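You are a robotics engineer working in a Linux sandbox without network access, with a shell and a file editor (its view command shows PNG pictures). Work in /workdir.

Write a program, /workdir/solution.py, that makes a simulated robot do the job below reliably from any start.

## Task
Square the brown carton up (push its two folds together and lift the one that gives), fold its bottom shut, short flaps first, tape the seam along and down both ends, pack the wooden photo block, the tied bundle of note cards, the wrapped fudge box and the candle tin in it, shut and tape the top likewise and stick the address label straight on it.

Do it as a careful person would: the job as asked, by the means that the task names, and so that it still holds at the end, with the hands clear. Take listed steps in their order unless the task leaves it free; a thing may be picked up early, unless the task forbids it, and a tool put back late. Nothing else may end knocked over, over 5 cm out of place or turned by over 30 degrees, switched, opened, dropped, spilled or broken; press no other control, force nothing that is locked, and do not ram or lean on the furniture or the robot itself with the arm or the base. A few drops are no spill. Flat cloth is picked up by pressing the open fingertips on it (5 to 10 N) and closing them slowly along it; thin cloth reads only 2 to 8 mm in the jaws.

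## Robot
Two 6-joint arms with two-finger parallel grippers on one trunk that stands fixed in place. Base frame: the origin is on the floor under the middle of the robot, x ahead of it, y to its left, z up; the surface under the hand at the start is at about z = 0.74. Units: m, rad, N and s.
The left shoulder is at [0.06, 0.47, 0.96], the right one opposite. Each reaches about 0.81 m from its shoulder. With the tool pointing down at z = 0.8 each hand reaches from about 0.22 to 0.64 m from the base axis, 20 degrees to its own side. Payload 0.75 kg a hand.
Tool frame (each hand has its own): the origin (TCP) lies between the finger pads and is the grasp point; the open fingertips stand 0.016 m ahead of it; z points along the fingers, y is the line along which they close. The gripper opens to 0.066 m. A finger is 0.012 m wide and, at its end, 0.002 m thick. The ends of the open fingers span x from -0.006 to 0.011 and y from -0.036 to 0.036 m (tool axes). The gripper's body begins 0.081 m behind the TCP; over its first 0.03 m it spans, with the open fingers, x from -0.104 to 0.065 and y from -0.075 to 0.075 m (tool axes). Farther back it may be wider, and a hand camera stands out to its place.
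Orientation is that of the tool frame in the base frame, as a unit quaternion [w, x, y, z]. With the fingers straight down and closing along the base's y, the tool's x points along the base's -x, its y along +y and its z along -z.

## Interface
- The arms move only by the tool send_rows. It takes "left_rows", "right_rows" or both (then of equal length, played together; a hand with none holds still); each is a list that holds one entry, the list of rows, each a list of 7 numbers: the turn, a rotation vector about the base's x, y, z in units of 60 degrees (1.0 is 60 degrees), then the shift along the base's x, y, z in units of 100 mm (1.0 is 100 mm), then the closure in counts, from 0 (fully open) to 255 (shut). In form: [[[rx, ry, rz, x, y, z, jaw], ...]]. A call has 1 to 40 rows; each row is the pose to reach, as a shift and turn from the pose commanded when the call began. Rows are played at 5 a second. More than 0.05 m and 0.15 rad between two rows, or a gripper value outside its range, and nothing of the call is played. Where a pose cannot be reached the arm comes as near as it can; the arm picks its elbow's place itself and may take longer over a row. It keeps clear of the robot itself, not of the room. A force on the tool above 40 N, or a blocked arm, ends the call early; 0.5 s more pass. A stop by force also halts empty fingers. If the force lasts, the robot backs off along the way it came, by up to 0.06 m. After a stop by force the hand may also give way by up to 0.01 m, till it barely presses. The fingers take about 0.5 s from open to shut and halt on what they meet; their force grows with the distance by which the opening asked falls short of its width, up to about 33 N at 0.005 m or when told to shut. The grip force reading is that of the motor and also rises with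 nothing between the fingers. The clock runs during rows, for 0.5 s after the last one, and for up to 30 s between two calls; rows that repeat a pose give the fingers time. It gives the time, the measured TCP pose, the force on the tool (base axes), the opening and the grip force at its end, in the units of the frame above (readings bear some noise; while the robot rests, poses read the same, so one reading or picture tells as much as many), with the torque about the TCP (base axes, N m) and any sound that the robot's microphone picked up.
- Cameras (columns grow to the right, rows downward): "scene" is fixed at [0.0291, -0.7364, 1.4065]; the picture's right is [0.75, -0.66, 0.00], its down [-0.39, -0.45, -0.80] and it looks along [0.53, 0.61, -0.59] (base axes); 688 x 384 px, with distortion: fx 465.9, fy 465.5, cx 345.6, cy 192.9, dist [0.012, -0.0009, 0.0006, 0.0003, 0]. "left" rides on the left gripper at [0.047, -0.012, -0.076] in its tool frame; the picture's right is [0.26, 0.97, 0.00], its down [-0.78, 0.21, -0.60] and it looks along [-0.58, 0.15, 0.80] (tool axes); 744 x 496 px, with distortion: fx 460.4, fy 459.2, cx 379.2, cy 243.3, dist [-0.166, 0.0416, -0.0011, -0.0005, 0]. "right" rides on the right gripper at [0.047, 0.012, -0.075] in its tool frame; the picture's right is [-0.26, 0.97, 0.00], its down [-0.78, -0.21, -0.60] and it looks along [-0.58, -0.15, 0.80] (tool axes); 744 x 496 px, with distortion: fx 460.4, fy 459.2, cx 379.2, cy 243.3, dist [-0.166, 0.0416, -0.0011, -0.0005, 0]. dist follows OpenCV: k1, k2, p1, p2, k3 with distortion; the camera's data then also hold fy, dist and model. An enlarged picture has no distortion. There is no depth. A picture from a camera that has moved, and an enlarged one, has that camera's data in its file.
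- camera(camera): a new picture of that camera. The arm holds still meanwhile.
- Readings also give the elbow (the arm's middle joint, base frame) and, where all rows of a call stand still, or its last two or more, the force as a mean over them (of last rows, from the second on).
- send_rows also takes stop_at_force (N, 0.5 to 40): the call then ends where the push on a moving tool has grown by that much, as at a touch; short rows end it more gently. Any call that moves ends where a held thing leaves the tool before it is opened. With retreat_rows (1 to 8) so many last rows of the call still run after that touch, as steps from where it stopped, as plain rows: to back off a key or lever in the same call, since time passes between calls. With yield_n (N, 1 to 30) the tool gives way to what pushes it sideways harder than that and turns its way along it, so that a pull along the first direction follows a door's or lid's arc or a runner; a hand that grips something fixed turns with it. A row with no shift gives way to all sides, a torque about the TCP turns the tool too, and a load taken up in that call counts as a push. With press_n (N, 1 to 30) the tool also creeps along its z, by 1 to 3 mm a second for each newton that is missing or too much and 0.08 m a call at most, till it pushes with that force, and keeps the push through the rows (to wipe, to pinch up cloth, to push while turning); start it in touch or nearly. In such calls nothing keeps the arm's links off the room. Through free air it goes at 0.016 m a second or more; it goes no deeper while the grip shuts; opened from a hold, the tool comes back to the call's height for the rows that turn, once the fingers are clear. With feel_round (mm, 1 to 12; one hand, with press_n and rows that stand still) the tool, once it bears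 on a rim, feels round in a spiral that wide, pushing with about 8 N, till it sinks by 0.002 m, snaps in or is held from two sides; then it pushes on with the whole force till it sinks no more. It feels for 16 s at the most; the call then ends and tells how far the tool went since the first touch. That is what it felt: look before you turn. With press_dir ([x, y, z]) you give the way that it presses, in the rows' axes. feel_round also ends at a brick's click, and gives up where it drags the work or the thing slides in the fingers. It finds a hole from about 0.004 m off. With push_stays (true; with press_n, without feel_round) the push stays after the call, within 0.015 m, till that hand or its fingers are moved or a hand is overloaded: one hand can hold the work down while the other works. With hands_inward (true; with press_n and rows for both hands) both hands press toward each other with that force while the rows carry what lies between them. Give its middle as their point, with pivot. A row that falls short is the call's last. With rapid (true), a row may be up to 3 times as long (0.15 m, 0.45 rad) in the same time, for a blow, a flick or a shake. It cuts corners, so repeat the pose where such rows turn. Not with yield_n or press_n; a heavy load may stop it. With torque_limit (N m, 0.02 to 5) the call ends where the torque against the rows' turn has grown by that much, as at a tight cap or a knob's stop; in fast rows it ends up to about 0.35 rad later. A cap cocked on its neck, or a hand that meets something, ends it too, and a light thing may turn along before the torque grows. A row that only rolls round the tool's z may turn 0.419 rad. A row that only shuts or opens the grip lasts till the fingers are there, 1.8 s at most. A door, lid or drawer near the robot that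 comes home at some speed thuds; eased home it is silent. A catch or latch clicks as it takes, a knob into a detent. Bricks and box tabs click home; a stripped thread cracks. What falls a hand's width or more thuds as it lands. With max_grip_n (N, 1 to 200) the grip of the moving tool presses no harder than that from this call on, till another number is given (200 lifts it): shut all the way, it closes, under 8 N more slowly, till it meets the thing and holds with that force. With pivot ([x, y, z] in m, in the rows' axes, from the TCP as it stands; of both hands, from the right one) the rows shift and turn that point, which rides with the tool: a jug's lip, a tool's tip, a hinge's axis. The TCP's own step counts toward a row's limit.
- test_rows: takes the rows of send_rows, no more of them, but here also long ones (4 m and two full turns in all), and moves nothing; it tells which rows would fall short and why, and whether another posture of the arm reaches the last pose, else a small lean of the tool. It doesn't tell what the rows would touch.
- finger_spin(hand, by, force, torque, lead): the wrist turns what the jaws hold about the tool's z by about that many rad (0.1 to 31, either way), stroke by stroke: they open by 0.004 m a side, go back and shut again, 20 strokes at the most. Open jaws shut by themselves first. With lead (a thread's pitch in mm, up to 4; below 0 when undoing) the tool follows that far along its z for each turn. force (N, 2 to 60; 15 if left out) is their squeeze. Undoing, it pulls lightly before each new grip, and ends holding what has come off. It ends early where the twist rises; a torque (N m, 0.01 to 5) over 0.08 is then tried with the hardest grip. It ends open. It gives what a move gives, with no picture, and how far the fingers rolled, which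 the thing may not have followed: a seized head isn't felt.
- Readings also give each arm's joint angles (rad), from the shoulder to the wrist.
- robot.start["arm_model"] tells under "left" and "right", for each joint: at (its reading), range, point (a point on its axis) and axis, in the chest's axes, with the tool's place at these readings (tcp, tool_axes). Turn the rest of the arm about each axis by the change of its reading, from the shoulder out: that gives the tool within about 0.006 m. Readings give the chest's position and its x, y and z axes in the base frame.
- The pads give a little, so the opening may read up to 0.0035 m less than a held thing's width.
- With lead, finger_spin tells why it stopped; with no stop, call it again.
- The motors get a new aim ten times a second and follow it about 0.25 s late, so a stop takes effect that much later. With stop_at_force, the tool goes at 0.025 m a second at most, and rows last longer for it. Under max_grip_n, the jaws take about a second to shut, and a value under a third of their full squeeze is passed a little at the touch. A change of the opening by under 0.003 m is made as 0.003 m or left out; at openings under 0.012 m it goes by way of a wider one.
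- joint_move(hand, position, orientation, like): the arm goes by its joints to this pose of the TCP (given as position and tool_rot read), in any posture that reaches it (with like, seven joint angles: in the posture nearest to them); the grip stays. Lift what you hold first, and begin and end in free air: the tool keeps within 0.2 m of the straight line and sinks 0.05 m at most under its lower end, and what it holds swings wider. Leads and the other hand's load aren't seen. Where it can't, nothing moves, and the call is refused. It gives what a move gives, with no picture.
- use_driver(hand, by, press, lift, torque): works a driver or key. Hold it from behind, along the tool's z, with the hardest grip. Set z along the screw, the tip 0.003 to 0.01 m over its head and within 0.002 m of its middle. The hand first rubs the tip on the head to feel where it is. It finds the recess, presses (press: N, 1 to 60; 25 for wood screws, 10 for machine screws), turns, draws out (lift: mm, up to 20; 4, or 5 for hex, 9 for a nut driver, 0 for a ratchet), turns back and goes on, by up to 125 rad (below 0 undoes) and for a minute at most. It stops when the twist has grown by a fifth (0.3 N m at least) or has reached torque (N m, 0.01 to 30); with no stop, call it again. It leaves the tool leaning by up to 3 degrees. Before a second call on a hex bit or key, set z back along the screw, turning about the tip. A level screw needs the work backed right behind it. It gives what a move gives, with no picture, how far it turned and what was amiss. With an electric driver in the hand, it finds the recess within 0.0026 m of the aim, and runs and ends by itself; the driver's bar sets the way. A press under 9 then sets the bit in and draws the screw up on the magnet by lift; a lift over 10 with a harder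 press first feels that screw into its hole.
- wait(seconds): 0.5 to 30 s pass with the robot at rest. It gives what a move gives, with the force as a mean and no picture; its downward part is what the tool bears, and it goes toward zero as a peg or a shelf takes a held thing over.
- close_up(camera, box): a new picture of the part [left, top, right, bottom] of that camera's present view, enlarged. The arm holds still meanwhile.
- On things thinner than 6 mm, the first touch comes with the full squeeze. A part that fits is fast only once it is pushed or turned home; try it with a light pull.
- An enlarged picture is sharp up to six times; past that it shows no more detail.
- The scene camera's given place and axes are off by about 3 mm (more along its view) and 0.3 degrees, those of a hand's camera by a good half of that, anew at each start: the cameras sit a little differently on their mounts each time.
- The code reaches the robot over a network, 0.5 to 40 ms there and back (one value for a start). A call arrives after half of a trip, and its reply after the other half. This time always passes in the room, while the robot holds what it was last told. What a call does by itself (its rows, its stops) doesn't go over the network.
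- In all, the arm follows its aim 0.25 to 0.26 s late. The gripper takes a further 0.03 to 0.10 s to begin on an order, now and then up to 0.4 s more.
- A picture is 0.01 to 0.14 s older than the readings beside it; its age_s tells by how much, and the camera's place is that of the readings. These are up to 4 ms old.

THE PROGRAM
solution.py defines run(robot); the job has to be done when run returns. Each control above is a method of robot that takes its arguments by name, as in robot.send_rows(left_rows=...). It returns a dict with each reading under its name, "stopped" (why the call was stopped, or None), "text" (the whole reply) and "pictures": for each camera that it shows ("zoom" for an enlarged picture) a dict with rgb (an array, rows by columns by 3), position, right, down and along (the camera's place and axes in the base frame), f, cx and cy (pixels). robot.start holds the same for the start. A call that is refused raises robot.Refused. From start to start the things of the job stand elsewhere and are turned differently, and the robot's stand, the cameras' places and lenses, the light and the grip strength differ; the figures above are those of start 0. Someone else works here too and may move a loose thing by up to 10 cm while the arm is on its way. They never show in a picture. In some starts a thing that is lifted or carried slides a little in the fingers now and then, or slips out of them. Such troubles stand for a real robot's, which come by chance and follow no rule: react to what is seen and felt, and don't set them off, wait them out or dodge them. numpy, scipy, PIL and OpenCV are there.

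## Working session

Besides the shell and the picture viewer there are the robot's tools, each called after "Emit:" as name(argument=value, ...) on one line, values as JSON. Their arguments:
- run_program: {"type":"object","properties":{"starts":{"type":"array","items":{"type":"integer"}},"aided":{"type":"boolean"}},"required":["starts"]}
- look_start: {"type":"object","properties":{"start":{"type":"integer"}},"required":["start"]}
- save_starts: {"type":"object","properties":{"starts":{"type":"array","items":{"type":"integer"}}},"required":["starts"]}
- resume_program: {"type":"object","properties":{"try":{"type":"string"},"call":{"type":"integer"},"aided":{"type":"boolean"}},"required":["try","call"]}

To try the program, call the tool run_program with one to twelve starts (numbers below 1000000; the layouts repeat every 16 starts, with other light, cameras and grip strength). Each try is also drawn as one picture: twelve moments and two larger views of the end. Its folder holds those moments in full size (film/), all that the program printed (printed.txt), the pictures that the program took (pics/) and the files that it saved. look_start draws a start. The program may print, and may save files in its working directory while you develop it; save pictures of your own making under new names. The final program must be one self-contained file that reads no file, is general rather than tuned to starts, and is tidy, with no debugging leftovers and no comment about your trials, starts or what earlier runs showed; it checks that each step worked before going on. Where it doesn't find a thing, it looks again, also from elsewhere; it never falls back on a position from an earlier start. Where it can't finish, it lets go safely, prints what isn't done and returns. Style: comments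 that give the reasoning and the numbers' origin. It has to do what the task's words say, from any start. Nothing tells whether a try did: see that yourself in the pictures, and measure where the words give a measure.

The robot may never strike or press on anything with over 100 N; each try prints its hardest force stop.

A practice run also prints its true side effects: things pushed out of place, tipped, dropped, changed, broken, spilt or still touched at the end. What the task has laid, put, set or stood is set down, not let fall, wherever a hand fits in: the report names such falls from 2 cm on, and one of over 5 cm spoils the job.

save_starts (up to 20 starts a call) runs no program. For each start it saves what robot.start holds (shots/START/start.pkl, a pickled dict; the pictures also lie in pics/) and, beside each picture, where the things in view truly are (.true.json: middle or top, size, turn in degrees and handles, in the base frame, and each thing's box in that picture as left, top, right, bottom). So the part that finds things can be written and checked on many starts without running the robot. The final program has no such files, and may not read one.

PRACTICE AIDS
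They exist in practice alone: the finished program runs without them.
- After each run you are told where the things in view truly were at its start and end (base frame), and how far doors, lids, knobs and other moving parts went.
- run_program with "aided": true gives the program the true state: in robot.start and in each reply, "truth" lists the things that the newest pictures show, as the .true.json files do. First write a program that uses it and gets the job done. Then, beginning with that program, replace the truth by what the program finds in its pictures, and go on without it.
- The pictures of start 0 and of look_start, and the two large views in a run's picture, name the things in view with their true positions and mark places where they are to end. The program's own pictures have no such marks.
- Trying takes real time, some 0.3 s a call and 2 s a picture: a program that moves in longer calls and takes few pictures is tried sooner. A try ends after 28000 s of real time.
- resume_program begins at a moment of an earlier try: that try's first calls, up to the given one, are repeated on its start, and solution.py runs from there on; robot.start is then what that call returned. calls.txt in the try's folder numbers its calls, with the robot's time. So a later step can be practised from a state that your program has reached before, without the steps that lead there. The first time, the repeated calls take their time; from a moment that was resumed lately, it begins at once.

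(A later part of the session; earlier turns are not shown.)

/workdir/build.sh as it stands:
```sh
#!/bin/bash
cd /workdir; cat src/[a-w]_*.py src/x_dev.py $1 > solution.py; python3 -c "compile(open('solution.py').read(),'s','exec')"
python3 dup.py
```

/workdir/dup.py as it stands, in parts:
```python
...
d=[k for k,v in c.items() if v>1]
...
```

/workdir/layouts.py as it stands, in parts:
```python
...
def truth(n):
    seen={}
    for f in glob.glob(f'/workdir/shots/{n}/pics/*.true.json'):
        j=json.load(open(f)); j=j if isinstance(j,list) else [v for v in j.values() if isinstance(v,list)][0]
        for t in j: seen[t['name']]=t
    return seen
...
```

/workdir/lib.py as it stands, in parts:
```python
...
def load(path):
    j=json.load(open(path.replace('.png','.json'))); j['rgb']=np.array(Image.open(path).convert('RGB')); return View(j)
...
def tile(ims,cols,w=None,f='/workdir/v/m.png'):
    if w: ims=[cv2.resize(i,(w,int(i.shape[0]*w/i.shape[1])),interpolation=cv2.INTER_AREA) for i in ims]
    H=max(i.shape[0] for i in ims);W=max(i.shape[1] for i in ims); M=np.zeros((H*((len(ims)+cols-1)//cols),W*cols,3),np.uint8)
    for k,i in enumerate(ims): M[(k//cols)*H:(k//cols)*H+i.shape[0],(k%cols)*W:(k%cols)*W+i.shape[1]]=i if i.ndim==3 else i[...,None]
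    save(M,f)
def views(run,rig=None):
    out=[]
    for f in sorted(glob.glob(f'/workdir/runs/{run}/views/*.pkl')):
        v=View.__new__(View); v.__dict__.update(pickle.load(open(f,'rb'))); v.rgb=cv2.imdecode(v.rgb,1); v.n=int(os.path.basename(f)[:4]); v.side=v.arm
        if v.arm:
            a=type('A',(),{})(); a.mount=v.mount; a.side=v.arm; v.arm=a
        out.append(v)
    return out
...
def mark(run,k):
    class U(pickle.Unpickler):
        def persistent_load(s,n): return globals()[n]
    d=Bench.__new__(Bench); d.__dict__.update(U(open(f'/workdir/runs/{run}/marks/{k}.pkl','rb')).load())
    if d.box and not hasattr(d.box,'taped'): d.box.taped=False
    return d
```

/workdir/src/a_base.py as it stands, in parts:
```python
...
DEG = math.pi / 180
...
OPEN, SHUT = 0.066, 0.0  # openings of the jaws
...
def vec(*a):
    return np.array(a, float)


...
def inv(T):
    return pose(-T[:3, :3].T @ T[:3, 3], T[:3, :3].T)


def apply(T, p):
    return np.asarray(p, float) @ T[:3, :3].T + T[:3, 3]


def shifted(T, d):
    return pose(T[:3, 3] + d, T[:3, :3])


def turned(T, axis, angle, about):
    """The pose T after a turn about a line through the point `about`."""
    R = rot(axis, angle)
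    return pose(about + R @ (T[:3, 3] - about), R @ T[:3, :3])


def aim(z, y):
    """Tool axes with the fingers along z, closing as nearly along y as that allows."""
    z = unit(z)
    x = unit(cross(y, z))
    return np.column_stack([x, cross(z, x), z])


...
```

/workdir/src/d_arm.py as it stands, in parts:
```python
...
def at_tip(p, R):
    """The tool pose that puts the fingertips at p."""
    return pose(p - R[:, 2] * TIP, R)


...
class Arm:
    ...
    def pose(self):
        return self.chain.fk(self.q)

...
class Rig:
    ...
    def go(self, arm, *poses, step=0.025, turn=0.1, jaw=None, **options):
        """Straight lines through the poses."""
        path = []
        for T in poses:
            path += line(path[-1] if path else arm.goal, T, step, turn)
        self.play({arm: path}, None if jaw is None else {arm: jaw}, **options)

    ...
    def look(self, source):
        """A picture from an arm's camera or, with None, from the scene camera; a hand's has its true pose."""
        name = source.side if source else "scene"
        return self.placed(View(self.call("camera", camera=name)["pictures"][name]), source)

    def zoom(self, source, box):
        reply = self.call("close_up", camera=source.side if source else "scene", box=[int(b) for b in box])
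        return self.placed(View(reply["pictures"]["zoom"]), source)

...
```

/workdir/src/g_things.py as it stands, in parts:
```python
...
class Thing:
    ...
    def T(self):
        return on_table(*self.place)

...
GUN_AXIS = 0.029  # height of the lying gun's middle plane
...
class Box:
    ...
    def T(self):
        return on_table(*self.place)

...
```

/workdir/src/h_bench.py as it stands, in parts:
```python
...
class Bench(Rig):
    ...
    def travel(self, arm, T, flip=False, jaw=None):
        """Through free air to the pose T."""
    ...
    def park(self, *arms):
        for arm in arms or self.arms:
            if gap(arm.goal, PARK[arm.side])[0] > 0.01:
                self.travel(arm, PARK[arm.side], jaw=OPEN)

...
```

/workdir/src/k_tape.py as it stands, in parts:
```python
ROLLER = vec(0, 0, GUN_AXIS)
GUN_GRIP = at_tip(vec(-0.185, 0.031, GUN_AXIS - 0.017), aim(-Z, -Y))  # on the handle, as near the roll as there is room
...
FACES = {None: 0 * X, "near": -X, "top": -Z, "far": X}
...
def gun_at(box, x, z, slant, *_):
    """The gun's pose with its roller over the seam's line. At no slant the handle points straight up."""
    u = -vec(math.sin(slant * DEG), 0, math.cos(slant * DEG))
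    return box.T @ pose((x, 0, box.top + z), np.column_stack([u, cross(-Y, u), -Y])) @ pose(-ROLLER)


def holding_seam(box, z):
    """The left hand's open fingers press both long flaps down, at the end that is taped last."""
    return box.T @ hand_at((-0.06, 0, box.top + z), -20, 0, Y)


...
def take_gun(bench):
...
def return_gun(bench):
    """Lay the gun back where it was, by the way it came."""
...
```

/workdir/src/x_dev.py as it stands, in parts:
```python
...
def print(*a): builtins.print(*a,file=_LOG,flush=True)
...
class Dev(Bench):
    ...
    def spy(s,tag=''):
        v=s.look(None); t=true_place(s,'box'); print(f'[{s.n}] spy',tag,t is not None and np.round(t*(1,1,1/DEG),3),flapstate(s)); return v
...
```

```bash
cd /workdir && export OMP_NUM_THREADS=1 OPENBLAS_NUM_THREADS=1 && cat > tw.py <<'E'
# roller pose and goal in the box while taping: tw.py run k [from to]
from lib import *
run=sys.argv[1]; d=mark(run,int(sys.argv[2])); B=shifted(d.box.T,d.box.top*Z); a,b=int(sys.argv[3]),int(sys.argv[4])
for n,name,w,kw,arms,tr in pickle.load(open(f'runs/{run}/log.pkl','rb')):
    if w.startswith('roll_tape') and name=='send_rows' and a<=n<=b:
        P,G,F,wd=arms[1]; r=lambda T:np.round(apply(inv(B)@T@inv(GUN_GRIP),ROLLER)*1e3).astype(int)
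        print(n,r(P),r(G),'F',np.round(F@B[:3,:3]).astype(int),f'w{wd*1e3:.1f}')
E
python tw.py 082_start44 7 266 292; python tw.py 082_start33 7 266 288; grep -h -E "rip|snap|mark (7|13) " runs/082_start{32,33,37,41,42}/out.txt | cut -c1-28 | tr '\n' ' '
```

```text
266 [137  -2 -58] [138   0 -55] F [ 1  0 -2] w21.8
267 [104  -2 -55] [113   0 -55] F [ 8  4 -7] w23.1
268 [ 99  -2 -55] [106   0 -55] F [ 8  4 -7] w23.8
269 [ 92  -1 -33] [100   0 -30] F [  6   1 -10] w24.5
270 [87 -2 -5] [93  0 -2] F [ 5  0 -9] w24.8
271 [112  -1  18] [114   0  22] F [-1  1 -9] w22.1
272 [97 -1 20] [93  0 22] F [ 4  4 -4] w21.8
273 [101   4  17] [93  0 12] F [4 0 9] w21.8
274 [102   2  16] [93  0 16] F [ 1  0 -1] w21.8
275 [60 -1 18] [58  0 16] F [2 4 4] w21.8
276 [31 -1 19] [28 -1 17] F [ 1 -1 -2] w21.8
281 [-6  3 20] [-12  -1  18] F [ 3 -4  4] w21.8
282 [-50   0  19] [-52  -1  20] F [ 4 -4  2] w21.8
283 [-97  -2  12] [-96  -1  19] F [ 5 -4  1] w22.1
284 [-127   -1   11] [-126   -1   13] F [ 4 -4 -4] w21.8
285 [-125   -2   -5] [-126   -1   -4] F [-1  2 -1] w21.8
286 [-108    2   -5] [-118   -1   -4] F [-9  4 -6] w22.4
287 [-105    1   -2] [-110   -1   -4] F [-10   3  -4] w22.8
288 [-100    0  -25] [-106   -1  -28] F [-5 -1  1] w23.5
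289 [-94   0 -50] [-102   -1  -53] F [-5  0  0] w23.8
290 [-90   0 -49] [-98  -1 -51] F [-10   4  -5] w24.1
291 [-92  -1 -48] [-98  -1 -51] F [-10   3  -4] w24.1
292 [-94   0 -47] [-98  -1 -51] F [-10   3  -4] w24.1
266 [140  -3 -57] [140   0 -55] F [-1  1 -2] w22.0
267 [110  -3 -57] [116   0 -55] F [ 9  5 -7] w22.3
268 [107  -2 -57] [111   0 -55] F [ 8  4 -6] w22.7
269 [103  -2 -35] [108   0 -30] F [  6   0 -10] w23.0
270 [99 -3 -7] [104   0  -2] F [ 6  0 -9] w23.4
271 [117  -1  17] [116   0  22] F [ 0  1 -8] w22.0
272 [94 -1 17] [95  0 22] F [ 1  6 -6] w21.6
273 [96  2 14] [95  0 12] F [2 0 8] w21.6
274 [96  1 14] [95  0 14] F [1 2 4] w21.6
275 [64  1 14] [60 -1 14] F [ 1 -1  0] w21.6
276 [33 -1 15] [30 -1 14] F [ 2 -4  1] w21.6
281 [-5  3 16] [-10  -1  15] F [ 3 -3  4] w21.6
282 [-47   1  15] [-50  -1  16] F [ 4 -4  2] w21.6
283 [-93   0  12] [-94  -1  15] F [ 4 -4  2] w21.6
284 [-125   -1   12] [-124   -1   13] F [ 6 -4 -3] w21.6
285 [-124   -1   -5] [-124   -1   -4] F [ 0  0 -2] w21.6
286 [-111   -2   -7] [-115   -1   -4] F [-13   5  -6] w22.0
287 [-110   -1   -6] [-112   -1   -4] F [-12   4  -6] w22.0
288 [-110    0  -22] [-110   -1  -28] F [-7  0  0] w22.0
== mark 7 call 209 t 512 [232] ! ['heard: rip'] @ rol [261] ! ['heard: snap'] @ ro == mark 13 call 625 t 1502 [647] ! ['heard: rip'] @ rol [649] ! ['heard: rip, snap,  [669] ! ['heard: rip, snap,  [672] ! ['heard: snap'] @ ro == mark 7 call 245 t 598 [269] ! ['heard: rip'] @ rol [296] ! ['heard: snap'] @ ro == mark 13 call 640 t 1556 [662] ! ['heard: rip'] @ rol [665] ! ['heard: snap, rip'] [668] ! ['heard: rip'] @ rol [684] ! ['heard: snap, rip'] [686] ! ['heard: rip'] @ rol [687] ! ['heard: snap'] @ ro == mark 7 call 215 t 545 [241] ! ['heard: rip'] @ rol [274] ! ['heard: snap'] @ ro == mark 7 call 220 t 547 [245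] ! ['heard: rip'] @ rol [272] ! ['heard: snap'] @ ro == mark 13 call 609 t 1500 [632] ! ['heard: rip'] @ rol [635] ! ['heard: snap, rip'] [638] ! ['heard: rip'] @ rol [654] ! ['heard: rip, snap,  [661] ! ['heard: snap, rip'] [663] ! ['heard: snap'] @ ro == mark 7 call 246 t 561 [271] ! ['heard: rip'] @ rol [298] ! ['heard: snap'] @ ro == mark 13 call 646 t 1515 [668] ! ['heard: rip'] @ rol [671] ! ['heard: snap, rip'] [674] ! ['heard: rip'] @ rol [690] ! ['heard: snap, rip'] [697] ! ['heard: snap, rip'] [699] ! ['heard: snap'] @ ro 
```

```bash
cd /workdir && cat > ex/e44.py <<'E'
RESUME=[('082_start44',7)]
def rock(d):
    g=d.truth['red tape gun']; G=d.right.pose@inv(GUN_GRIP)
    c=apply(inv(G),g['centre'])-(-0.1455,0.0475,GUN_AXIS); h=apply(inv(G),g['handles'][0])-(-0.2388,0.031,GUN_AXIS)
    return f'rock {(c[1]-h[1])/0.093/DEG:.1f} cx {c[0]*1e3:.0f}'
def main(d,L,R):
    global GUN_GRIP
    box=d.box; d.park(L)
    for depth in (0.012,0.002):
        GUN_GRIP=at_tip(vec(-0.188,0.031,depth),aim(-Z,-Y))
        take_gun(d)
        d.travel(L, holding_seam(box, 0.07), jaw=OPEN); L.push=-14*Z; d.go(L, holding_seam(box, 0.002), step=0.006)
        way=box.T[:3,:3]@-X; roller=R.push_at=apply(inv(R.grasp),ROLLER)
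        for slant in (25,45,12):
            R.push=0*X; d.go(R,gun_at(box,0.14,-0.055,slant)@R.grasp); R.push=6*way
            for off in range(0,41,4):
                h=''
                for z in (-0.055,-0.035):
                    d.go(R,gun_at(box,0.1155-off/1e3,z,slant)@R.grasp,step=0.008); h+=d.heard
                    b=(apply(R.pose,roller)-apply(R.goal,roller))@way
                    if z<-0.05: s=f'beyond {b*1e3:.0f} w {R.width*1e3:.1f} {rock(d)} F {R.force@way:.0f}'
                print(depth,slant,off,s,'|',f'beyond {b*1e3:.0f} w {R.width*1e3:.1f} {rock(d)} F {R.force@way:.0f}','RIP' if 'rip\n' in h or 'heard: rip' in h else '')
                if 'heard: rip' in h: break
            R.push=0*X; d.go(R,gun_at(box,0.15,-0.035,slant)@R.grasp); d.go(R,gun_at(box,0.24,0.0,0)@R.grasp); d.spy()
        print([l for l in d.heard.split('\n') if 'grip_force' in l])
        L.push=0*X; d.go(L,holding_seam(box,0.07)); d.park(L); return_gun(d)
E
./build.sh ex/e44.py
```

```text
unused ['turned']
unused method View on_level
```

Emit:
resume_program(try="082_start44", call=244, aided=true)

```text
start 44: the program ran to its end; ended at 754 s after 107 calls; force stops 0; side effects: none; picture: runs/084_start44/film.png
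truly, at the start (base frame, m): brown carton middle [0.434, -0.226, 0.742], turned -107.0 degrees; wooden photo block middle [0.323, 0.01, 0.752], turned -93.0 degrees; brown carton inside top [0.394, -0.214, 0.813], turned -107.0 degrees; tied bundle of note cards middle [0.292, -0.101, 0.75], turned 173.0 degrees; wrapped fudge box middle [0.458, -0.004, 0.757], turned -145.0 degrees; candle tin middle [0.374, 0.105, 0.757], turned -63.0 degrees; address label middle [0.592, 0.036, 0.815], turned -67.0 degrees; brown carton back wall middle [0.394, -0.36, 0.751], turned to 178.0 degrees (shut 90.0, open 0.0); brown carton right wall middle [0.385, -0.389, 0.744], turned to 2.0 degrees (shut 90.0, open 0.0); brown carton back bottom flap middle [0.314, -0.336, 0.751], turned to 0.0 degrees (shut 90.0, open 0.0); brown carton right bottom flap middle [0.309, -0.366, 0.744], turned to -0.0 degrees (shut 90.0, open 0.0); brown carton back top flap middle [0.474, -0.384, 0.751], turned to 0.0 degrees (shut 90.0, open 0.0); brown carton right top flap middle [0.462, -0.411, 0.744], turned to -0.0 degrees (shut 90.0, open 0.0); brown carton front bottom flap middle [0.354, -0.202, 0.742], turned to 0.0 degrees (shut 90.0, open 0.0); brown carton left wall middle [0.443, -0.197, 0.748], turned to 2.0 degrees (shut 90.0, open 0.0); brown carton front top flap middle [0.514, -0.25, 0.742], turned to 0.0 degrees (shut 90.0, open 0.0)
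truly, at the end (base frame, m): brown carton middle [0.316, -0.129, 0.859], turned -48.0 degrees; wooden photo block middle [0.573, 0.211, 0.752], turned 90.0 degrees; brown carton inside top [0.37, -0.081, 0.901], turned -48.0 degrees; tied bundle of note cards middle [0.502, 0.15, 0.75], turned -135.0 degrees; wrapped fudge box middle [0.311, 0.213, 0.757], turned -90.0 degrees; candle tin middle [0.442, 0.21, 0.757], turned -64.0 degrees; address label middle [0.592, 0.036, 0.815], turned -67.0 degrees; red tape gun middle [0.516, -0.606, 0.769], turned 9.0 degrees; cardboard base middle [0.449, -0.923, 0.745], turned 96.0 degrees; brown carton left wall middle [0.304, -0.007, 0.859], turned to 87.6 degrees (shut 90.0, open 0.0); brown carton left bottom flap middle [0.327, -0.035, 0.904], turned to 88.6 degrees (shut 90.0, open 0.0)
truly, parts that move: brown carton back wall turns from 90 (shut) to 0 (open) degrees: 178 at the start, 91.8 to 178 on the way, 92.4 at the end; brown carton right wall turns from 90 (shut) to 0 (open) degrees: 2 at the start, 2 to 88.2 on the way, 87.6 at the end; brown carton back bottom flap turns from 90 (shut) to 0 (open) degrees: 0 at the start, 0 to 90.3 on the way, 53.2 at the end; brown carton right bottom flap turns from 90 (shut) to 0 (open) degrees: -0 at the start, -0 to 90 on the way, 88.6 at the end; brown carton back top flap turns from 90 (shut) to 0 (open) degrees: 0 at the start, 0 to 0 on the way, 0 at the end; brown carton right top flap turns from 90 (shut) to 0 (open) degrees: -0 at the start, -0 to 1.4 on the way, 1.4 at the end; brown carton front bottom flap turns from 90 (shut) to 0 (open) degrees: 0 at the start, 0 to 90.3 on the way, 53.2 at the end; brown carton left wall turns from 90 (shut) to 0 (open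) degrees: 2 at the start, 2 to 88.2 on the way, 87.6 at the end
```

```bash
cd /workdir; cut -c1-150 runs/084_start44/out.txt
```

```text
[248]   saw tape gun [ 0.647 -0.636  5.263] sup 0.93 col 2.61 err [2.7 1.4] 0.3 @confirm<take_gun<main
[255]   right holds tape gun w=0.0252
0.012 25 0 beyond 11 w 23.1 rock 6.1 cx 6 F -7 | beyond 12 w 23.1 rock 7.1 cx 6 F -3 
0.012 25 4 beyond 10 w 23.5 rock 7.1 cx 5 F -5 | beyond 12 w 23.5 rock 8.1 cx 6 F -4 
0.012 25 8 beyond 9 w 23.5 rock 7.8 cx 5 F -5 | beyond 10 w 23.8 rock 8.8 cx 5 F -5 
0.012 25 12 beyond 8 w 23.8 rock 9.3 cx 6 F -5 | beyond 10 w 24.1 rock 9.7 cx 5 F -4 
0.012 25 16 beyond 8 w 24.1 rock 10.7 cx 5 F -6 | beyond 9 w 24.1 rock 11.4 cx 5 F -5 
0.012 25 20 beyond 6 w 24.5 rock 11.2 cx 5 F -6 | beyond 8 w 24.5 rock 12.1 cx 5 F -4 
0.012 25 24 beyond 5 w 24.8 rock 12.1 cx 4 F -6 | beyond 8 w 25.2 rock 13.2 cx 4 F -5 
0.012 25 28 beyond 5 w 25.2 rock 14.0 cx 4 F -6 | beyond 7 w 25.2 rock 13.9 cx 4 F -6 
0.012 25 32 beyond 4 w 25.5 rock 14.6 cx 4 F -7 | beyond 6 w 25.8 rock 14.9 cx 4 F -6 
0.012 25 36 beyond 3 w 25.8 rock 15.1 cx 3 F -8 | beyond 5 w 26.2 rock 16.0 cx 3 F -4 
0.012 25 40 beyond 2 w 26.2 rock 16.1 cx 4 F -7 | beyond 5 w 26.5 rock 17.2 cx 2 F -5 
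[286] spy  [  0.37  -0.08 -49.  ] bb=90 fb=90 lb=90 lw=88 rb=90
0.012 45 0 beyond 5 w 23.5 rock 7.5 cx 12 F -8 | beyond 9 w 24.1 rock 10.1 cx 12 F -5 
0.012 45 4 beyond 5 w 24.1 rock 9.8 cx 12 F -5 | beyond 8 w 24.1 rock 10.5 cx 12 F -5 
0.012 45 8 beyond 5 w 24.5 rock 11.0 cx 11 F -6 | beyond 7 w 24.8 rock 12.2 cx 11 F -5 
0.012 45 12 beyond 3 w 24.8 rock 12.3 cx 11 F -7 | beyond 6 w 25.2 rock 12.9 cx 11 F -5 
0.012 45 16 beyond 2 w 25.2 rock 13.4 cx 11 F -6 | beyond 5 w 25.5 rock 13.9 cx 10 F -6 
0.012 45 20 beyond 2 w 25.5 rock 14.7 cx 10 F -7 | beyond 7 w 26.2 rock 16.0 cx 10 F -4 
0.012 45 24 beyond 3 w 26.2 rock 16.3 cx 10 F -7 | beyond 5 w 26.9 rock 17.2 cx 10 F -5 
0.012 45 28 beyond 3 w 26.9 rock 16.9 cx 10 F -7 | beyond 4 w 27.2 rock 17.9 cx 9 F -4 
0.012 45 32 beyond 1 w 27.2 rock 18.3 cx 9 F -6 | beyond 3 w 27.5 rock 19.2 cx 9 F -6 
0.012 45 36 beyond -0 w 27.5 rock 18.3 cx 9 F -7 | beyond 1 w 27.5 rock 19.6 cx 8 F -6 
0.012 45 40 beyond -2 w 27.5 rock 19.6 cx 8 F -7 | beyond -0 w 28.2 rock 19.8 cx 8 F -5 
[312] spy  [  0.37  -0.08 -49.  ] bb=90 fb=90 lb=90 lw=88 rb=90
0.012 12 0 beyond 13 w 23.1 rock 6.4 cx 21 F -7 | beyond 14 w 23.1 rock 7.2 cx 21 F -3 
0.012 12 4 beyond 12 w 23.5 rock 7.9 cx 20 F -5 | beyond 15 w 23.5 rock 8.9 cx 21 F -3 
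0.012 12 8 beyond 12 w 23.5 rock 9.4 cx 21 F -5 | beyond 13 w 23.8 rock 9.0 cx 21 F -4 
0.012 12 12 beyond 12 w 24.1 rock 9.5 cx 20 F -6 | beyond 13 w 24.1 rock 10.2 cx 20 F -3 
0.012 12 16 beyond 11 w 24.1 rock 10.5 cx 20 F -5 | beyond 12 w 24.1 rock 11.0 cx 20 F -4 
0.012 12 20 beyond 10 w 24.5 rock 10.9 cx 20 F -5 | beyond 11 w 24.5 rock 11.7 cx 20 F -4 
0.012 12 24 beyond 9 w 24.8 rock 11.9 cx 19 F -6 | beyond 11 w 24.8 rock 12.5 cx 19 F -5 
0.012 12 28 beyond 8 w 25.2 rock 13.7 cx 20 F -5 | beyond 10 w 25.2 rock 13.5 cx 19 F -5 
0.012 12 32 beyond 9 w 25.5 rock 14.1 cx 18 F -7 | beyond 10 w 25.5 rock 14.5 cx 19 F -4 
0.012 12 36 beyond 7 w 25.8 rock 14.6 cx 18 F -7 | beyond 9 w 25.8 rock 15.4 cx 18 F -5 
0.012 12 40 beyond 5 w 25.8 rock 15.8 cx 18 F -6 | beyond 7 w 25.8 rock 15.7 cx 19 F -4 
[338] spy  [  0.37   -0.081 -49.   ] bb=90 fb=90 lb=90 lw=88 rb=90
[]
[351]   NOT tape gun [ 0.649 -0.635  8.237] sup 0.41 col 1.44 err [-18.3  -5.1] -0.8 @confirm<take_gun<main
[351]   saw tape gun [ 0.671 -0.632  8.245] sup 0.93 col 2.61 err [ 4. -2.] -0.8 @find<confirm<take_gun
[351] FAILED Moved('the tape gun keeps moving') ['take_gun:2075', 'confirm:1368']
```

```bash
cd /workdir && cat > ex/e44.py <<'E'
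RESUME=[('082_start44',7),('082_start33',7)]
def rock(d):
    g=d.truth['red tape gun']; G=d.right.pose@inv(GUN_GRIP)
    c=apply(inv(G),g['centre'])-(-0.1455,0.0475,GUN_AXIS); h=apply(inv(G),g['handles'][0])-(-0.2388,0.031,GUN_AXIS)
    return c,h,f'rock {(c[1]-h[1])/0.093/DEG:.0f} c {np.round(c*1e3).astype(int)} hz {h[2]*1e3:.0f}'
def main(d,L,R):
    box=d.box; d.park(L)
    take_gun(d); print(d.truth['red tape gun'])
    d.travel(L, holding_seam(box, 0.07), jaw=OPEN); L.push=-14*Z; d.go(L, holding_seam(box, 0.002), step=0.006)
    def trial(face,slant,off):
        way=box.T[:3,:3]@FACES[face]; R.push=0*X
        pts=[(0.14,-0.055),(0.1155-off,-0.055),(0.1155-off,-0.03),(0.1155-off,-0.004),(0.15,-0.004)] if face=='near' else [(0.095,0.04),(0.095,0.012-off),(0.065,0.012-off),(0.03,0.012-off),(0.05,0.05)]
        if face=='top': d.go(R,gun_at(box,0.2,0.04,0)@R.grasp)
        d.go(R,gun_at(box,*pts[0],slant)@R.grasp)
        R.grasp=pose((-rock(d)[0][0],0,0))@GUN_GRIP; roller=R.push_at=apply(inv(R.grasp),ROLLER); R.push=6*way; s=''
        for p in pts[1:4]:
            d.go(R,gun_at(box,*p,slant)@R.grasp,step=0.008); b=(apply(R.pose,roller)-apply(R.goal,roller))@way
            s+=f'| b {b*1e3:.0f} w {R.width*1e3:.1f} {rock(d)[2]} '+('RIP ' if 'heard: rip' in d.heard else '')
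        if off==0.02: d.zoom(None,(250,60,500,200))
        R.push=0*X; d.go(R,gun_at(box,*pts[4],slant)@R.grasp); s+='RIP2' if 'heard: rip' in d.heard else ''
        d.go(R,gun_at(box,0.24,0.04,0)@R.grasp); s+=' SNAP' if 'snap' in d.heard else ''
        print(face,slant,off,s); return 'RIP' in s
    for off in (0.0,0.004): trial('top',10,off)
    for slant in (25,45):
        for off in (0,0.01,0.02,0.03,0.04):
            if trial('near',slant,off): break
    trial('top',-10,0.004)
E
./build.sh ex/e44.py
```

```text
unused ['turned']
unused method View on_level
```

Emit:
resume_program(try="082_start44", call=244, aided=true)

```text
start 44: the program ran to its end; ended at 712 s after 75 calls; force stops 0; side effects: parcel back bottom is still touched; parcel front bottom is still touched; parcel gun is still touched; picture: runs/085_start44/film.png
truly, at the start (base frame, m): brown carton middle [0.434, -0.226, 0.742], turned -107.0 degrees; wooden photo block middle [0.323, 0.01, 0.752], turned -93.0 degrees; brown carton inside top [0.394, -0.214, 0.813], turned -107.0 degrees; tied bundle of note cards middle [0.292, -0.101, 0.75], turned 173.0 degrees; wrapped fudge box middle [0.458, -0.004, 0.757], turned -145.0 degrees; candle tin middle [0.374, 0.105, 0.757], turned -63.0 degrees; address label middle [0.592, 0.036, 0.815], turned -67.0 degrees; brown carton back wall middle [0.394, -0.36, 0.751], turned to 178.0 degrees (shut 90.0, open 0.0); brown carton right wall middle [0.385, -0.389, 0.744], turned to 2.0 degrees (shut 90.0, open 0.0); brown carton back bottom flap middle [0.314, -0.336, 0.751], turned to 0.0 degrees (shut 90.0, open 0.0); brown carton right bottom flap middle [0.309, -0.366, 0.744], turned to -0.0 degrees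 (shut 90.0, open 0.0); brown carton back top flap middle [0.474, -0.384, 0.751], turned to 0.0 degrees (shut 90.0, open 0.0); brown carton right top flap middle [0.462, -0.411, 0.744], turned to -0.0 degrees (shut 90.0, open 0.0); brown carton front bottom flap middle [0.354, -0.202, 0.742], turned to 0.0 degrees (shut 90.0, open 0.0); brown carton left wall middle [0.443, -0.197, 0.748], turned to 2.0 degrees (shut 90.0, open 0.0); brown carton front top flap middle [0.514, -0.25, 0.742], turned to 0.0 degrees (shut 90.0, open 0.0)
truly, at the end (base frame, m): brown carton middle [0.316, -0.127, 0.859], turned -49.0 degrees; wooden photo block middle [0.573, 0.211, 0.752], turned 90.0 degrees; brown carton inside top [0.37, -0.08, 0.901], turned -49.0 degrees; tied bundle of note cards middle [0.502, 0.15, 0.75], turned -135.0 degrees; wrapped fudge box middle [0.311, 0.213, 0.757], turned -90.0 degrees; candle tin middle [0.442, 0.21, 0.757], turned -64.0 degrees; address label middle [0.592, 0.036, 0.815], turned -67.0 degrees; brown carton left bottom flap middle [0.327, -0.033, 0.903], turned to 90.1 degrees (shut 90.0, open 0.0); brown carton left wall middle [0.305, -0.005, 0.859], turned to 88.1 degrees (shut 90.0, open 0.0); brown carton front bottom flap middle [0.343, -0.104, 0.907], turned to 90.3 degrees (shut 90.0, open 0.0); brown carton back bottom flap middle [0.4, -0.06, 0.907], turned to 90.3 degrees (shut 90.0, open 0.0); red tape gun middle [0.563, -0.296, 1.092], turned 60.0 degrees; brown carton back wall middle [0.427, -0.036, 0.859], turned to 91.9 degrees (shut 90.0, open 0.0); brown carton right bottom flap middle [0.416, -0.131, 0.903], turned to 90.2 degrees (shut 90.0, open 0.0); brown carton left top flap middle [0.305, -0.005, 0.779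], turned to 0.0 degrees (shut 90.0, open 0.0); brown carton front top flap middle [0.317, -0.127, 0.775], turned to 1.2 degrees (shut 90.0, open 0.0)
truly, parts that move: brown carton back wall turns from 90 (shut) to 0 (open) degrees: 178 at the start, 91.8 to 178 on the way, 91.9 at the end; brown carton right wall turns from 90 (shut) to 0 (open) degrees: 2 at the start, 2 to 88.2 on the way, 88.2 at the end; brown carton back bottom flap turns from 90 (shut) to 0 (open) degrees: 0 at the start, 0 to 90.3 on the way, 90.3 at the end; brown carton right bottom flap turns from 90 (shut) to 0 (open) degrees: -0 at the start, -0 to 90.2 on the way, 90.2 at the end; brown carton back top flap turns from 90 (shut) to 0 (open) degrees: 0 at the start, 0 to 0 on the way, 0 at the end; brown carton right top flap turns from 90 (shut) to 0 (open) degrees: -0 at the start, -0 to -0 on the way, -0 at the end; brown carton front bottom flap turns from 90 (shut) to 0 (open) degrees: 0 at the start, 0 to 90.4 on the way, 90.3 at the end; brown carton left wall turns from 90 (shut) to 0 (open) degrees: 2 at the start, 2 to 88.2 on the way, 88.1 at the end
```

Emit:
resume_program(try="082_start33", call=245, aided=true)

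```text
start 33: the program ran to its end; ended at 695 s after 46 calls; force stops 0; side effects: parcel back bottom is still touched; parcel front bottom is still touched; parcel gun is still touched; picture: runs/086_start33/film.png
truly, at the start (base frame, m): brown carton middle [0.437, -0.073, 0.742], turned -117.0 degrees; wooden photo block middle [0.345, 0.162, 0.752], turned 94.0 degrees; brown carton inside top [0.4, -0.054, 0.813], turned -117.0 degrees; tied bundle of note cards middle [0.431, 0.299, 0.75], turned 155.0 degrees; wrapped fudge box middle [0.306, 0.262, 0.757], turned 103.0 degrees; candle tin middle [0.455, 0.133, 0.757], turned -135.0 degrees; address label middle [0.566, 0.227, 0.815], turned -75.0 degrees; brown carton back bottom flap middle [0.299, -0.16, 0.751], turned to 0.0 degrees (shut 90.0, open 0.0); brown carton back wall middle [0.374, -0.198, 0.751], turned to 178.0 degrees (shut 90.0, open 0.0); brown carton right bottom flap middle [0.289, -0.189, 0.744], turned to -0.0 degrees (shut 90.0, open 0.0); brown carton front bottom flap middle [0.362, -0.036, 0.742], turned to 0.0 degrees (shut 90.0, open 0.0); brown carton left bottom flap middle [0.379, -0.01, 0.748], turned to 0.0 degrees (shut 90.0, open 0.0); brown carton right wall middle [0.36, -0.225, 0.744], turned to 2.0 degrees (shut 90.0, open 0.0); brown carton left wall middle [0.451, -0.046, 0.748], turned to 2.0 degrees (shut 90.0, open 0.0); brown carton back top flap middle [0.449, -0.236, 0.751], turned to 0.0 degrees (shut 90.0, open 0.0); brown carton right top flap middle [0.432, -0.261, 0.744], turned to -0.0 degrees (shut 90.0, open 0.0)
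truly, at the end (base frame, m): brown carton middle [0.31, -0.075, 0.859], turned -47.0 degrees; wooden photo block middle [0.382, 0.366, 0.752], turned -90.0 degrees; tied bundle of note cards middle [0.519, 0.367, 0.75], turned -89.0 degrees; wrapped fudge box middle [0.298, 0.365, 0.757], turned -90.0 degrees; candle tin middle [0.603, 0.366, 0.757], turned -134.0 degrees; address label middle [0.566, 0.227, 0.815], turned -75.0 degrees; brown carton left bottom flap middle [0.319, 0.02, 0.903], turned to 90.1 degrees (shut 90.0, open 0.0); brown carton left wall middle [0.295, 0.047, 0.859], turned to 88.7 degrees (shut 90.0, open 0.0); red tape gun middle [0.559, -0.243, 1.09], turned -137.0 degrees; brown carton front bottom flap middle [0.337, -0.051, 0.907], turned to 90.3 degrees (shut 90.0, open 0.0); brown carton back bottom flap middle [0.392, -0.005, 0.907], turned to 90.3 degrees (shut 90.0, open 0.0); brown carton left top flap middle [0.295, 0.047, 0.779], turned to 0.0 degrees (shut 90.0, open 0.0); brown carton front top flap middle [0.311, -0.075, 0.775], turned to 1.5 degrees (shut 90.0, open 0.0); brown carton right wall middle [0.433, -0.103, 0.859], turned to 88.7 degrees (shut 90.0, open 0.0); brown carton right top flap middle [0.433, -0.103, 0.779], turned to -0.0 degrees (shut 90.0, open 0.0); carton leaflet middle [0.731, -0.126, 0.873], turned -90.0 degrees
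truly, parts that move: brown carton back bottom flap turns from 90 (shut) to 0 (open) degrees: 0 at the start, 0 to 90.4 on the way, 90.3 at the end; brown carton back wall turns from 90 (shut) to 0 (open) degrees: 178 at the start, 50.1 to 178 on the way, 91.3 at the end; brown carton right bottom flap turns from 90 (shut) to 0 (open) degrees: -0 at the start, -0.4 to 147.5 on the way, 90.1 at the end; brown carton front bottom flap turns from 90 (shut) to 0 (open) degrees: 0 at the start, 0 to 90.4 on the way, 90.3 at the end; brown carton left bottom flap turns from 90 (shut) to 0 (open) degrees: 0 at the start, 0 to 148.4 on the way, 90.1 at the end; brown carton right wall turns from 90 (shut) to 0 (open) degrees: 2 at the start, 2 to 129.8 on the way, 88.7 at the end; brown carton left wall turns from 90 (shut) to 0 (open) degrees: 2 at the start, 2 to 129.8 on the way, 88.7 at the end; brown carton back top flap turns from 90 (shut) to 0 (open) degrees: 0 at the start, 0 to 2.3 on the way, 1.3 at the end
```

```bash
cd /workdir; grep -v "^\[.*! " runs/085_start44/out.txt | cut -c1-330;  grep -v "^\[.*! " runs/086_start33/out.txt | cut -c1-230
```

```text
[248]   saw tape gun [ 0.647 -0.637  5.138] sup 0.93 col 2.61 err [3.  0.4] 0.1 @confirm<take_gun<main
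[255]   right holds tape gun w=0.0255
{'name': 'red tape gun', 'centre': [0.537, -0.266, 1.004], 'size': [0.307, 0.125, 0.058], 'yaw': 59.0, 'tilt': 93, 'foot_top_z': [0.849, 1.16], 'handles': [[0.523, -0.257, 1.098]]}
top 10 0.0 | b 5 w 21.8 rock -1 c [7 0 4] hz 8 RIP | b 6 w 21.8 rock -1 c [6 0 3] hz 7 RIP | b 6 w 21.8 rock -1 c [6 0 3] hz 7 RIP  SNAP
top 10 0.004 | b 3 w 21.8 rock -1 c [7 0 4] hz 6 RIP | b 3 w 21.8 rock -1 c [7 0 5] hz 6 RIP | b 3 w 21.8 rock -1 c [6 0 4] hz 5 RIP  SNAP
near 25 0 | b 12 w 23.1 rock 5 c [5 4 5] hz 6 | b 13 w 23.1 rock 6 c [5 4 5] hz 7 | b 14 w 23.1 rock 6 c [6 5 5] hz 7 
near 25 0.01 | b 11 w 23.8 rock 8 c [7 7 5] hz 8 | b 13 w 23.8 rock 10 c [7 8 4] hz 7 | b 13 w 23.8 rock 10 c [7 8 4] hz 8 
near 25 0.02 | b 10 w 24.5 rock 11 c [10 10  4] hz 8 | b 13 w 24.8 rock 13 c [10 11  4] hz 8 | b 13 w 24.8 rock 13 c [10 11  3] hz 8 RIP  SNAP
near 45 0 | b 8 w 22.4 rock 4 c [17  4  4] hz 9 | b 12 w 23.1 rock 6 c [16  5  4] hz 9 | b 12 w 23.1 rock 7 c [16  7  4] hz 9 
near 45 0.01 | b 5 w 23.5 rock 8 c [18  7  4] hz 10 | b 10 w 24.1 rock 10 c [17 10  3] hz 9 | b 10 w 24.1 rock 11 c [18 10  4] hz 10 
near 45 0.02 | b 4 w 24.5 rock 11 c [20 11  3] hz 9 | b 9 w 25.2 rock 13 c [20 14  3] hz 9 | b 9 w 25.2 rock 13 c [20 14  3] hz 9 RIP  SNAP
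top -10 0.004 | b 1 w 21.8 rock 1 c [27  1  3] hz 7 RIP | b 0 w 21.8 rock -0 c [28  1  3] hz 6 RIP | b 0 w 21.8 rock 0 c [28  2  2] hz 6 RIP  SNAP
END
[248]   saw tape gun [ 0.588 -0.474 -6.698] sup 0.93 col 2.48 err [-7.5 -7.9] -1.7 @confirm<take_gun<main
[253]   right holds tape gun w=0.0223
{'name': 'red tape gun', 'centre': [0.532, -0.211, 1.005], 'size': [0.307, 0.125, 0.058], 'yaw': 135.0, 'tilt': 90, 'foot_top_z': [0.85, 1.159], 'handles': [[0.521, -0.199, 1.099]]}
top 10 0.0 | b 6 w 22.0 rock 0 c [7 0 3] hz 2 RIP | b 6 w 22.0 rock -1 c [ 7 -1  3] hz 3 RIP | b 6 w 22.0 rock -0 c [6 0 3] hz 3 RIP  SNAP
top 10 0.004 | b 2 w 22.0 rock -0 c [6 0 2] hz 2 RIP | b 2 w 22.0 rock -0 c [7 0 3] hz 3 RIP | b 2 w 22.0 rock -0 c [ 7 -1  3] hz 3 RIP  SNAP
near 25 0 | b 6 w 22.3 rock 3 c [6 3 3] hz 1 | b 9 w 22.3 rock 4 c [6 3 3] hz 2 RIP | b 10 w 22.3 rock 4 c [6 3 2] hz 2 RIP  SNAP
near 45 0 | b 4 w 22.0 rock 3 c [7 2 2] hz 0 | b 6 w 22.0 rock 3 c [7 3 3] hz 0 RIP | b 7 w 22.0 rock 3 c [7 3 3] hz 1 RIP  SNAP
top -10 0.004 | b -0 w 22.0 rock 1 c [6 1 4] hz 3 RIP | b 0 w 22.0 rock 0 c [6 1 5] hz 3 RIP | b 0 w 22.0 rock 1 c [6 1 4] hz 3 RIP  SNAP
END
```

```bash
cd /workdir && export OMP_NUM_THREADS=1 OPENBLAS_NUM_THREADS=1 && python - <<'E'
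from lib import *
vs=[v for v in views('085_start44') if v.side is None]
print([(v.n,v.rgb.shape) for v in vs])
w=[v for v in views('083_start44') if v.side=='right' and v.n in (256,261,292,315)]
tile([v.rgb for v in vs]+[v.rgb for v in w],3,w=520)
E
```

```text
[(291, (382, 688, 3)), (310, (382, 688, 3))]
```

View /workdir/v/m.png

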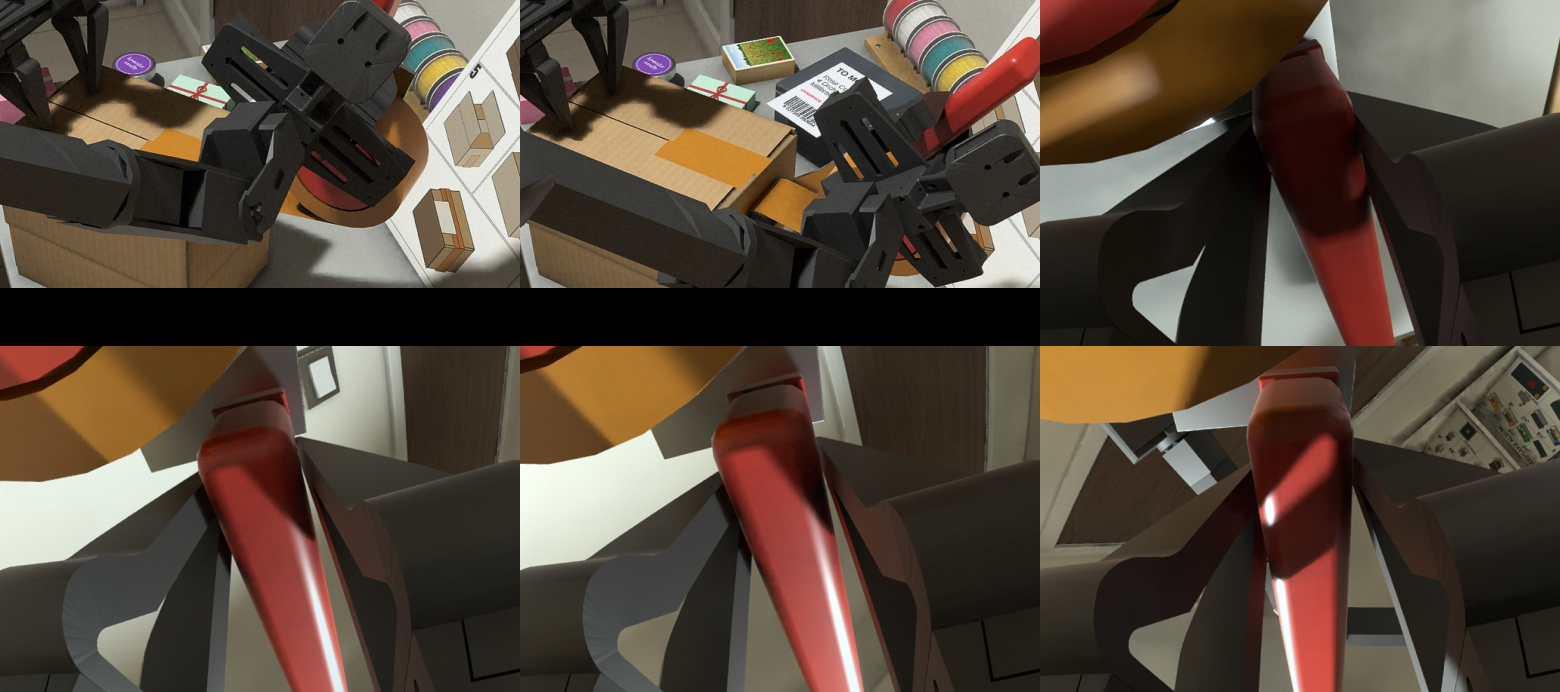

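```bash
cd /workdir && cat > ex/e44.py <<'E'
RESUME=[('082_start44',7),('082_start33',7)]
def rock(d):
    g=d.truth['red tape gun']; G=d.right.pose@inv(GUN_GRIP)
    c=apply(inv(G),g['centre'])-(-0.1455,0.0475,GUN_AXIS); h=apply(inv(G),g['handles'][0])-(-0.2388,0.031,GUN_AXIS)
    return c,h,f'rock {(c[1]-h[1])/0.093/DEG:.0f}'
def main(d,L,R):
    box=d.box; d.park(L)
    take_gun(d)
    d.travel(L, holding_seam(box, 0.07), jaw=OPEN); L.push=-14*Z; d.go(L, holding_seam(box, 0.002), step=0.006)
    def trial(y,yaw,off,slant=25,z0=-0.055):
        way=box.T[:3,:3]@-X; R.push=0*X
        def at(x,z):
            G=shifted(gun_at(box,x,z,slant),box.T[:3,1]*y); return turned(G,Z,yaw*DEG,apply(G,ROLLER))@R.grasp
        d.go(R,at(0.14,z0)); R.grasp=pose((-rock(d)[0][0],0,0))@GUN_GRIP; d.go(R,at(0.14,z0))
        roller=R.push_at=apply(inv(R.grasp),ROLLER); R.push=6*way; s=''
        for z in (z0,z0+0.015,z0+0.03):
            d.go(R,at(0.1155-off,z),step=0.008); b=(apply(R.pose,roller)-apply(R.goal,roller))@way
            s+=f'| b {b*1e3:.0f} w {R.width*1e3:.1f} {rock(d)[2]} '+('RIP ' if 'heard: rip' in d.heard else '')
        R.push=0*X; d.go(R,at(0.15,z)); s+='RIP2' if 'heard: rip' in d.heard else ''
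        d.go(R,gun_at(box,0.24,0.0,0)@R.grasp); s+=' SNAP' if 'snap' in d.heard else ''
        c,h,_=rock(d); print(y,yaw,off,s,np.round(c*1e3),np.round(h*1e3)); d.look(R)
        if 'RIP' in s: d.zoom(None,(250,60,500,200))
    for y,yaw in ((0,0),(-0.012,0),(0.012,0),(0,-8),(0,8)): trial(y,yaw,0.015)
    for y,yaw in ((0,0),(-0.012,0),(0,-8),(0,8)): trial(y,yaw,0.035)
E
./build.sh ex/e44.py
```

```text
unused ['turned']
unused method View on_level
```

Emit:
resume_program(try="082_start44", call=244, aided=true)

```text
start 44: the program ran to its end; ended at 707 s after 91 calls; force stops 0; side effects: parcel back bottom is still touched; parcel front bottom is still touched; parcel gun is still touched; picture: runs/087_start44/film.png
truly, at the start (base frame, m): brown carton middle [0.434, -0.226, 0.742], turned -107.0 degrees; wooden photo block middle [0.323, 0.01, 0.752], turned -93.0 degrees; brown carton inside top [0.394, -0.214, 0.813], turned -107.0 degrees; tied bundle of note cards middle [0.292, -0.101, 0.75], turned 173.0 degrees; wrapped fudge box middle [0.458, -0.004, 0.757], turned -145.0 degrees; candle tin middle [0.374, 0.105, 0.757], turned -63.0 degrees; address label middle [0.592, 0.036, 0.815], turned -67.0 degrees; brown carton back wall middle [0.394, -0.36, 0.751], turned to 178.0 degrees (shut 90.0, open 0.0); brown carton right wall middle [0.385, -0.389, 0.744], turned to 2.0 degrees (shut 90.0, open 0.0); brown carton back bottom flap middle [0.314, -0.336, 0.751], turned to 0.0 degrees (shut 90.0, open 0.0); brown carton right bottom flap middle [0.309, -0.366, 0.744], turned to -0.0 degrees (shut 90.0, open 0.0); brown carton back top flap middle [0.474, -0.384, 0.751], turned to 0.0 degrees (shut 90.0, open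 0.0); brown carton right top flap middle [0.462, -0.411, 0.744], turned to -0.0 degrees (shut 90.0, open 0.0); brown carton front bottom flap middle [0.354, -0.202, 0.742], turned to 0.0 degrees (shut 90.0, open 0.0); brown carton left wall middle [0.443, -0.197, 0.748], turned to 2.0 degrees (shut 90.0, open 0.0); brown carton front top flap middle [0.514, -0.25, 0.742], turned to 0.0 degrees (shut 90.0, open 0.0)
truly, at the end (base frame, m): brown carton middle [0.317, -0.128, 0.859], turned -49.0 degrees; wooden photo block middle [0.573, 0.211, 0.752], turned 90.0 degrees; brown carton inside top [0.371, -0.08, 0.901], turned -49.0 degrees; tied bundle of note cards middle [0.502, 0.15, 0.75], turned -135.0 degrees; wrapped fudge box middle [0.311, 0.213, 0.757], turned -90.0 degrees; candle tin middle [0.442, 0.21, 0.757], turned -64.0 degrees; address label middle [0.592, 0.036, 0.815], turned -67.0 degrees; brown carton left bottom flap middle [0.328, -0.033, 0.903], turned to 90.1 degrees (shut 90.0, open 0.0); brown carton left wall middle [0.305, -0.005, 0.859], turned to 88.2 degrees (shut 90.0, open 0.0); brown carton front bottom flap middle [0.344, -0.104, 0.907], turned to 90.3 degrees (shut 90.0, open 0.0); brown carton back bottom flap middle [0.401, -0.06, 0.907], turned to 90.3 degrees (shut 90.0, open 0.0); red tape gun middle [0.564, -0.294, 1.044], turned 45.0 degrees; brown carton back wall middle [0.427, -0.036, 0.859], turned to 91.8 degrees (shut 90.0, open 0.0); brown carton right bottom flap middle [0.417, -0.131, 0.903], turned to 90.0 degrees (shut 90.0, open 0.0); brown carton left top flap middle [0.305, -0.005, 0.779], turned to 0.0 degrees (shut 90.0, open 0.0); brown carton front top flap middle [0.317, -0.127, 0.775], turned to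 1.0 degrees (shut 90.0, open 0.0)
truly, parts that move: brown carton back wall turns from 90 (shut) to 0 (open) degrees: 178 at the start, 91.8 to 178 on the way, 91.8 at the end; brown carton right wall turns from 90 (shut) to 0 (open) degrees: 2 at the start, 2 to 88.2 on the way, 88.2 at the end; brown carton back bottom flap turns from 90 (shut) to 0 (open) degrees: 0 at the start, 0 to 90.3 on the way, 90.3 at the end; brown carton right bottom flap turns from 90 (shut) to 0 (open) degrees: -0 at the start, -0 to 90.1 on the way, 90 at the end; brown carton back top flap turns from 90 (shut) to 0 (open) degrees: 0 at the start, 0 to 0 on the way, 0 at the end; brown carton right top flap turns from 90 (shut) to 0 (open) degrees: -0 at the start, -0 to -0 on the way, -0 at the end; brown carton front bottom flap turns from 90 (shut) to 0 (open) degrees: 0 at the start, 0 to 90.3 on the way, 90.3 at the end; brown carton left wall turns from 90 (shut) to 0 (open) degrees: 2 at the start, 2 to 88.2 on the way, 88.2 at the end
```

```bash
cd /workdir; grep -v "^\[.*! " runs/087_start44/out.txt | cut -c1-230
```

```text
[248]   saw tape gun [ 0.647 -0.636  5.263] sup 0.93 col 2.61 err [2.7 1.4] 0.3 @confirm<take_gun<main
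[255]   right holds tape gun w=0.0255
0 0 0.015 | b 9 w 24.1 rock 10 | b 11 w 24.1 rock 11 | b 12 w 24.1 rock 11 RIP  SNAP [11.  1.  3.] [11. -1. 10.]
-0.012 0 0.015 | b 9 w 23.8 rock 9 | b 10 w 24.1 rock 10 | b 11 w 24.1 rock 11 RIP2 SNAP [15.  1.  2.] [16. -1. 10.]
0.012 0 0.015 | b 10 w 24.1 rock 10 | b 12 w 24.1 rock 11 | b 12 w 24.1 rock 11  [19.  1.  2.] [19. -0. 11.]
0 -8 0.015 | b 11 w 23.8 rock 10 | b 12 w 24.1 rock 10 | b 12 w 24.1 rock 10  [22.  1.  0.] [23. -0. 12.]
0 8 0.015 | b 10 w 24.1 rock 11 | b 12 w 24.5 rock 11 | b 12 w 24.5 rock 11  [27.  1.  3.] [27. -1. 10.]
0 0 0.035 | b 8 w 25.5 rock 15 | b 9 w 25.5 rock 15 | b 9 w 25.8 rock 15  [33.  1.  3.] [33. -0. 10.]
-0.012 0 0.035 | b 9 w 25.5 rock 14 | b 10 w 25.5 rock 15 | b 10 w 25.5 rock 14 RIP2 SNAP [39.  0.  2.] [39. -0. 10.]
0 -8 0.035 | b 10 w 25.2 rock 14 | b 12 w 25.5 rock 15 | b 12 w 25.5 rock 15  [44.  1. -1.] [45. -1. 12.]
0 8 0.035 | b 11 w 25.8 rock 15 | b 14 w 26.2 rock 16 | b 14 w 26.2 rock 16  [51.  1.  3.] [50. -1. 10.]
END
```

```bash
cd /workdir && export OMP_NUM_THREADS=1 OPENBLAS_NUM_THREADS=1 && python - <<'E'
from lib import *
vs=[v for v in views('087_start44') if v.side is None]
w=[v for v in views('083_start44') if v.side=='left' and 262<v.n<268]
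w2=[v for v in views('082_start33') if v.side=='left' and 640<v.n<661]
print([v.n for v in vs+w+w2])
tile([v.rgb for v in vs[:3]+w+w2[:1]],3,w=500)
E
```

```text
[269, 278, 319, 265, 267, 656, 658]
```

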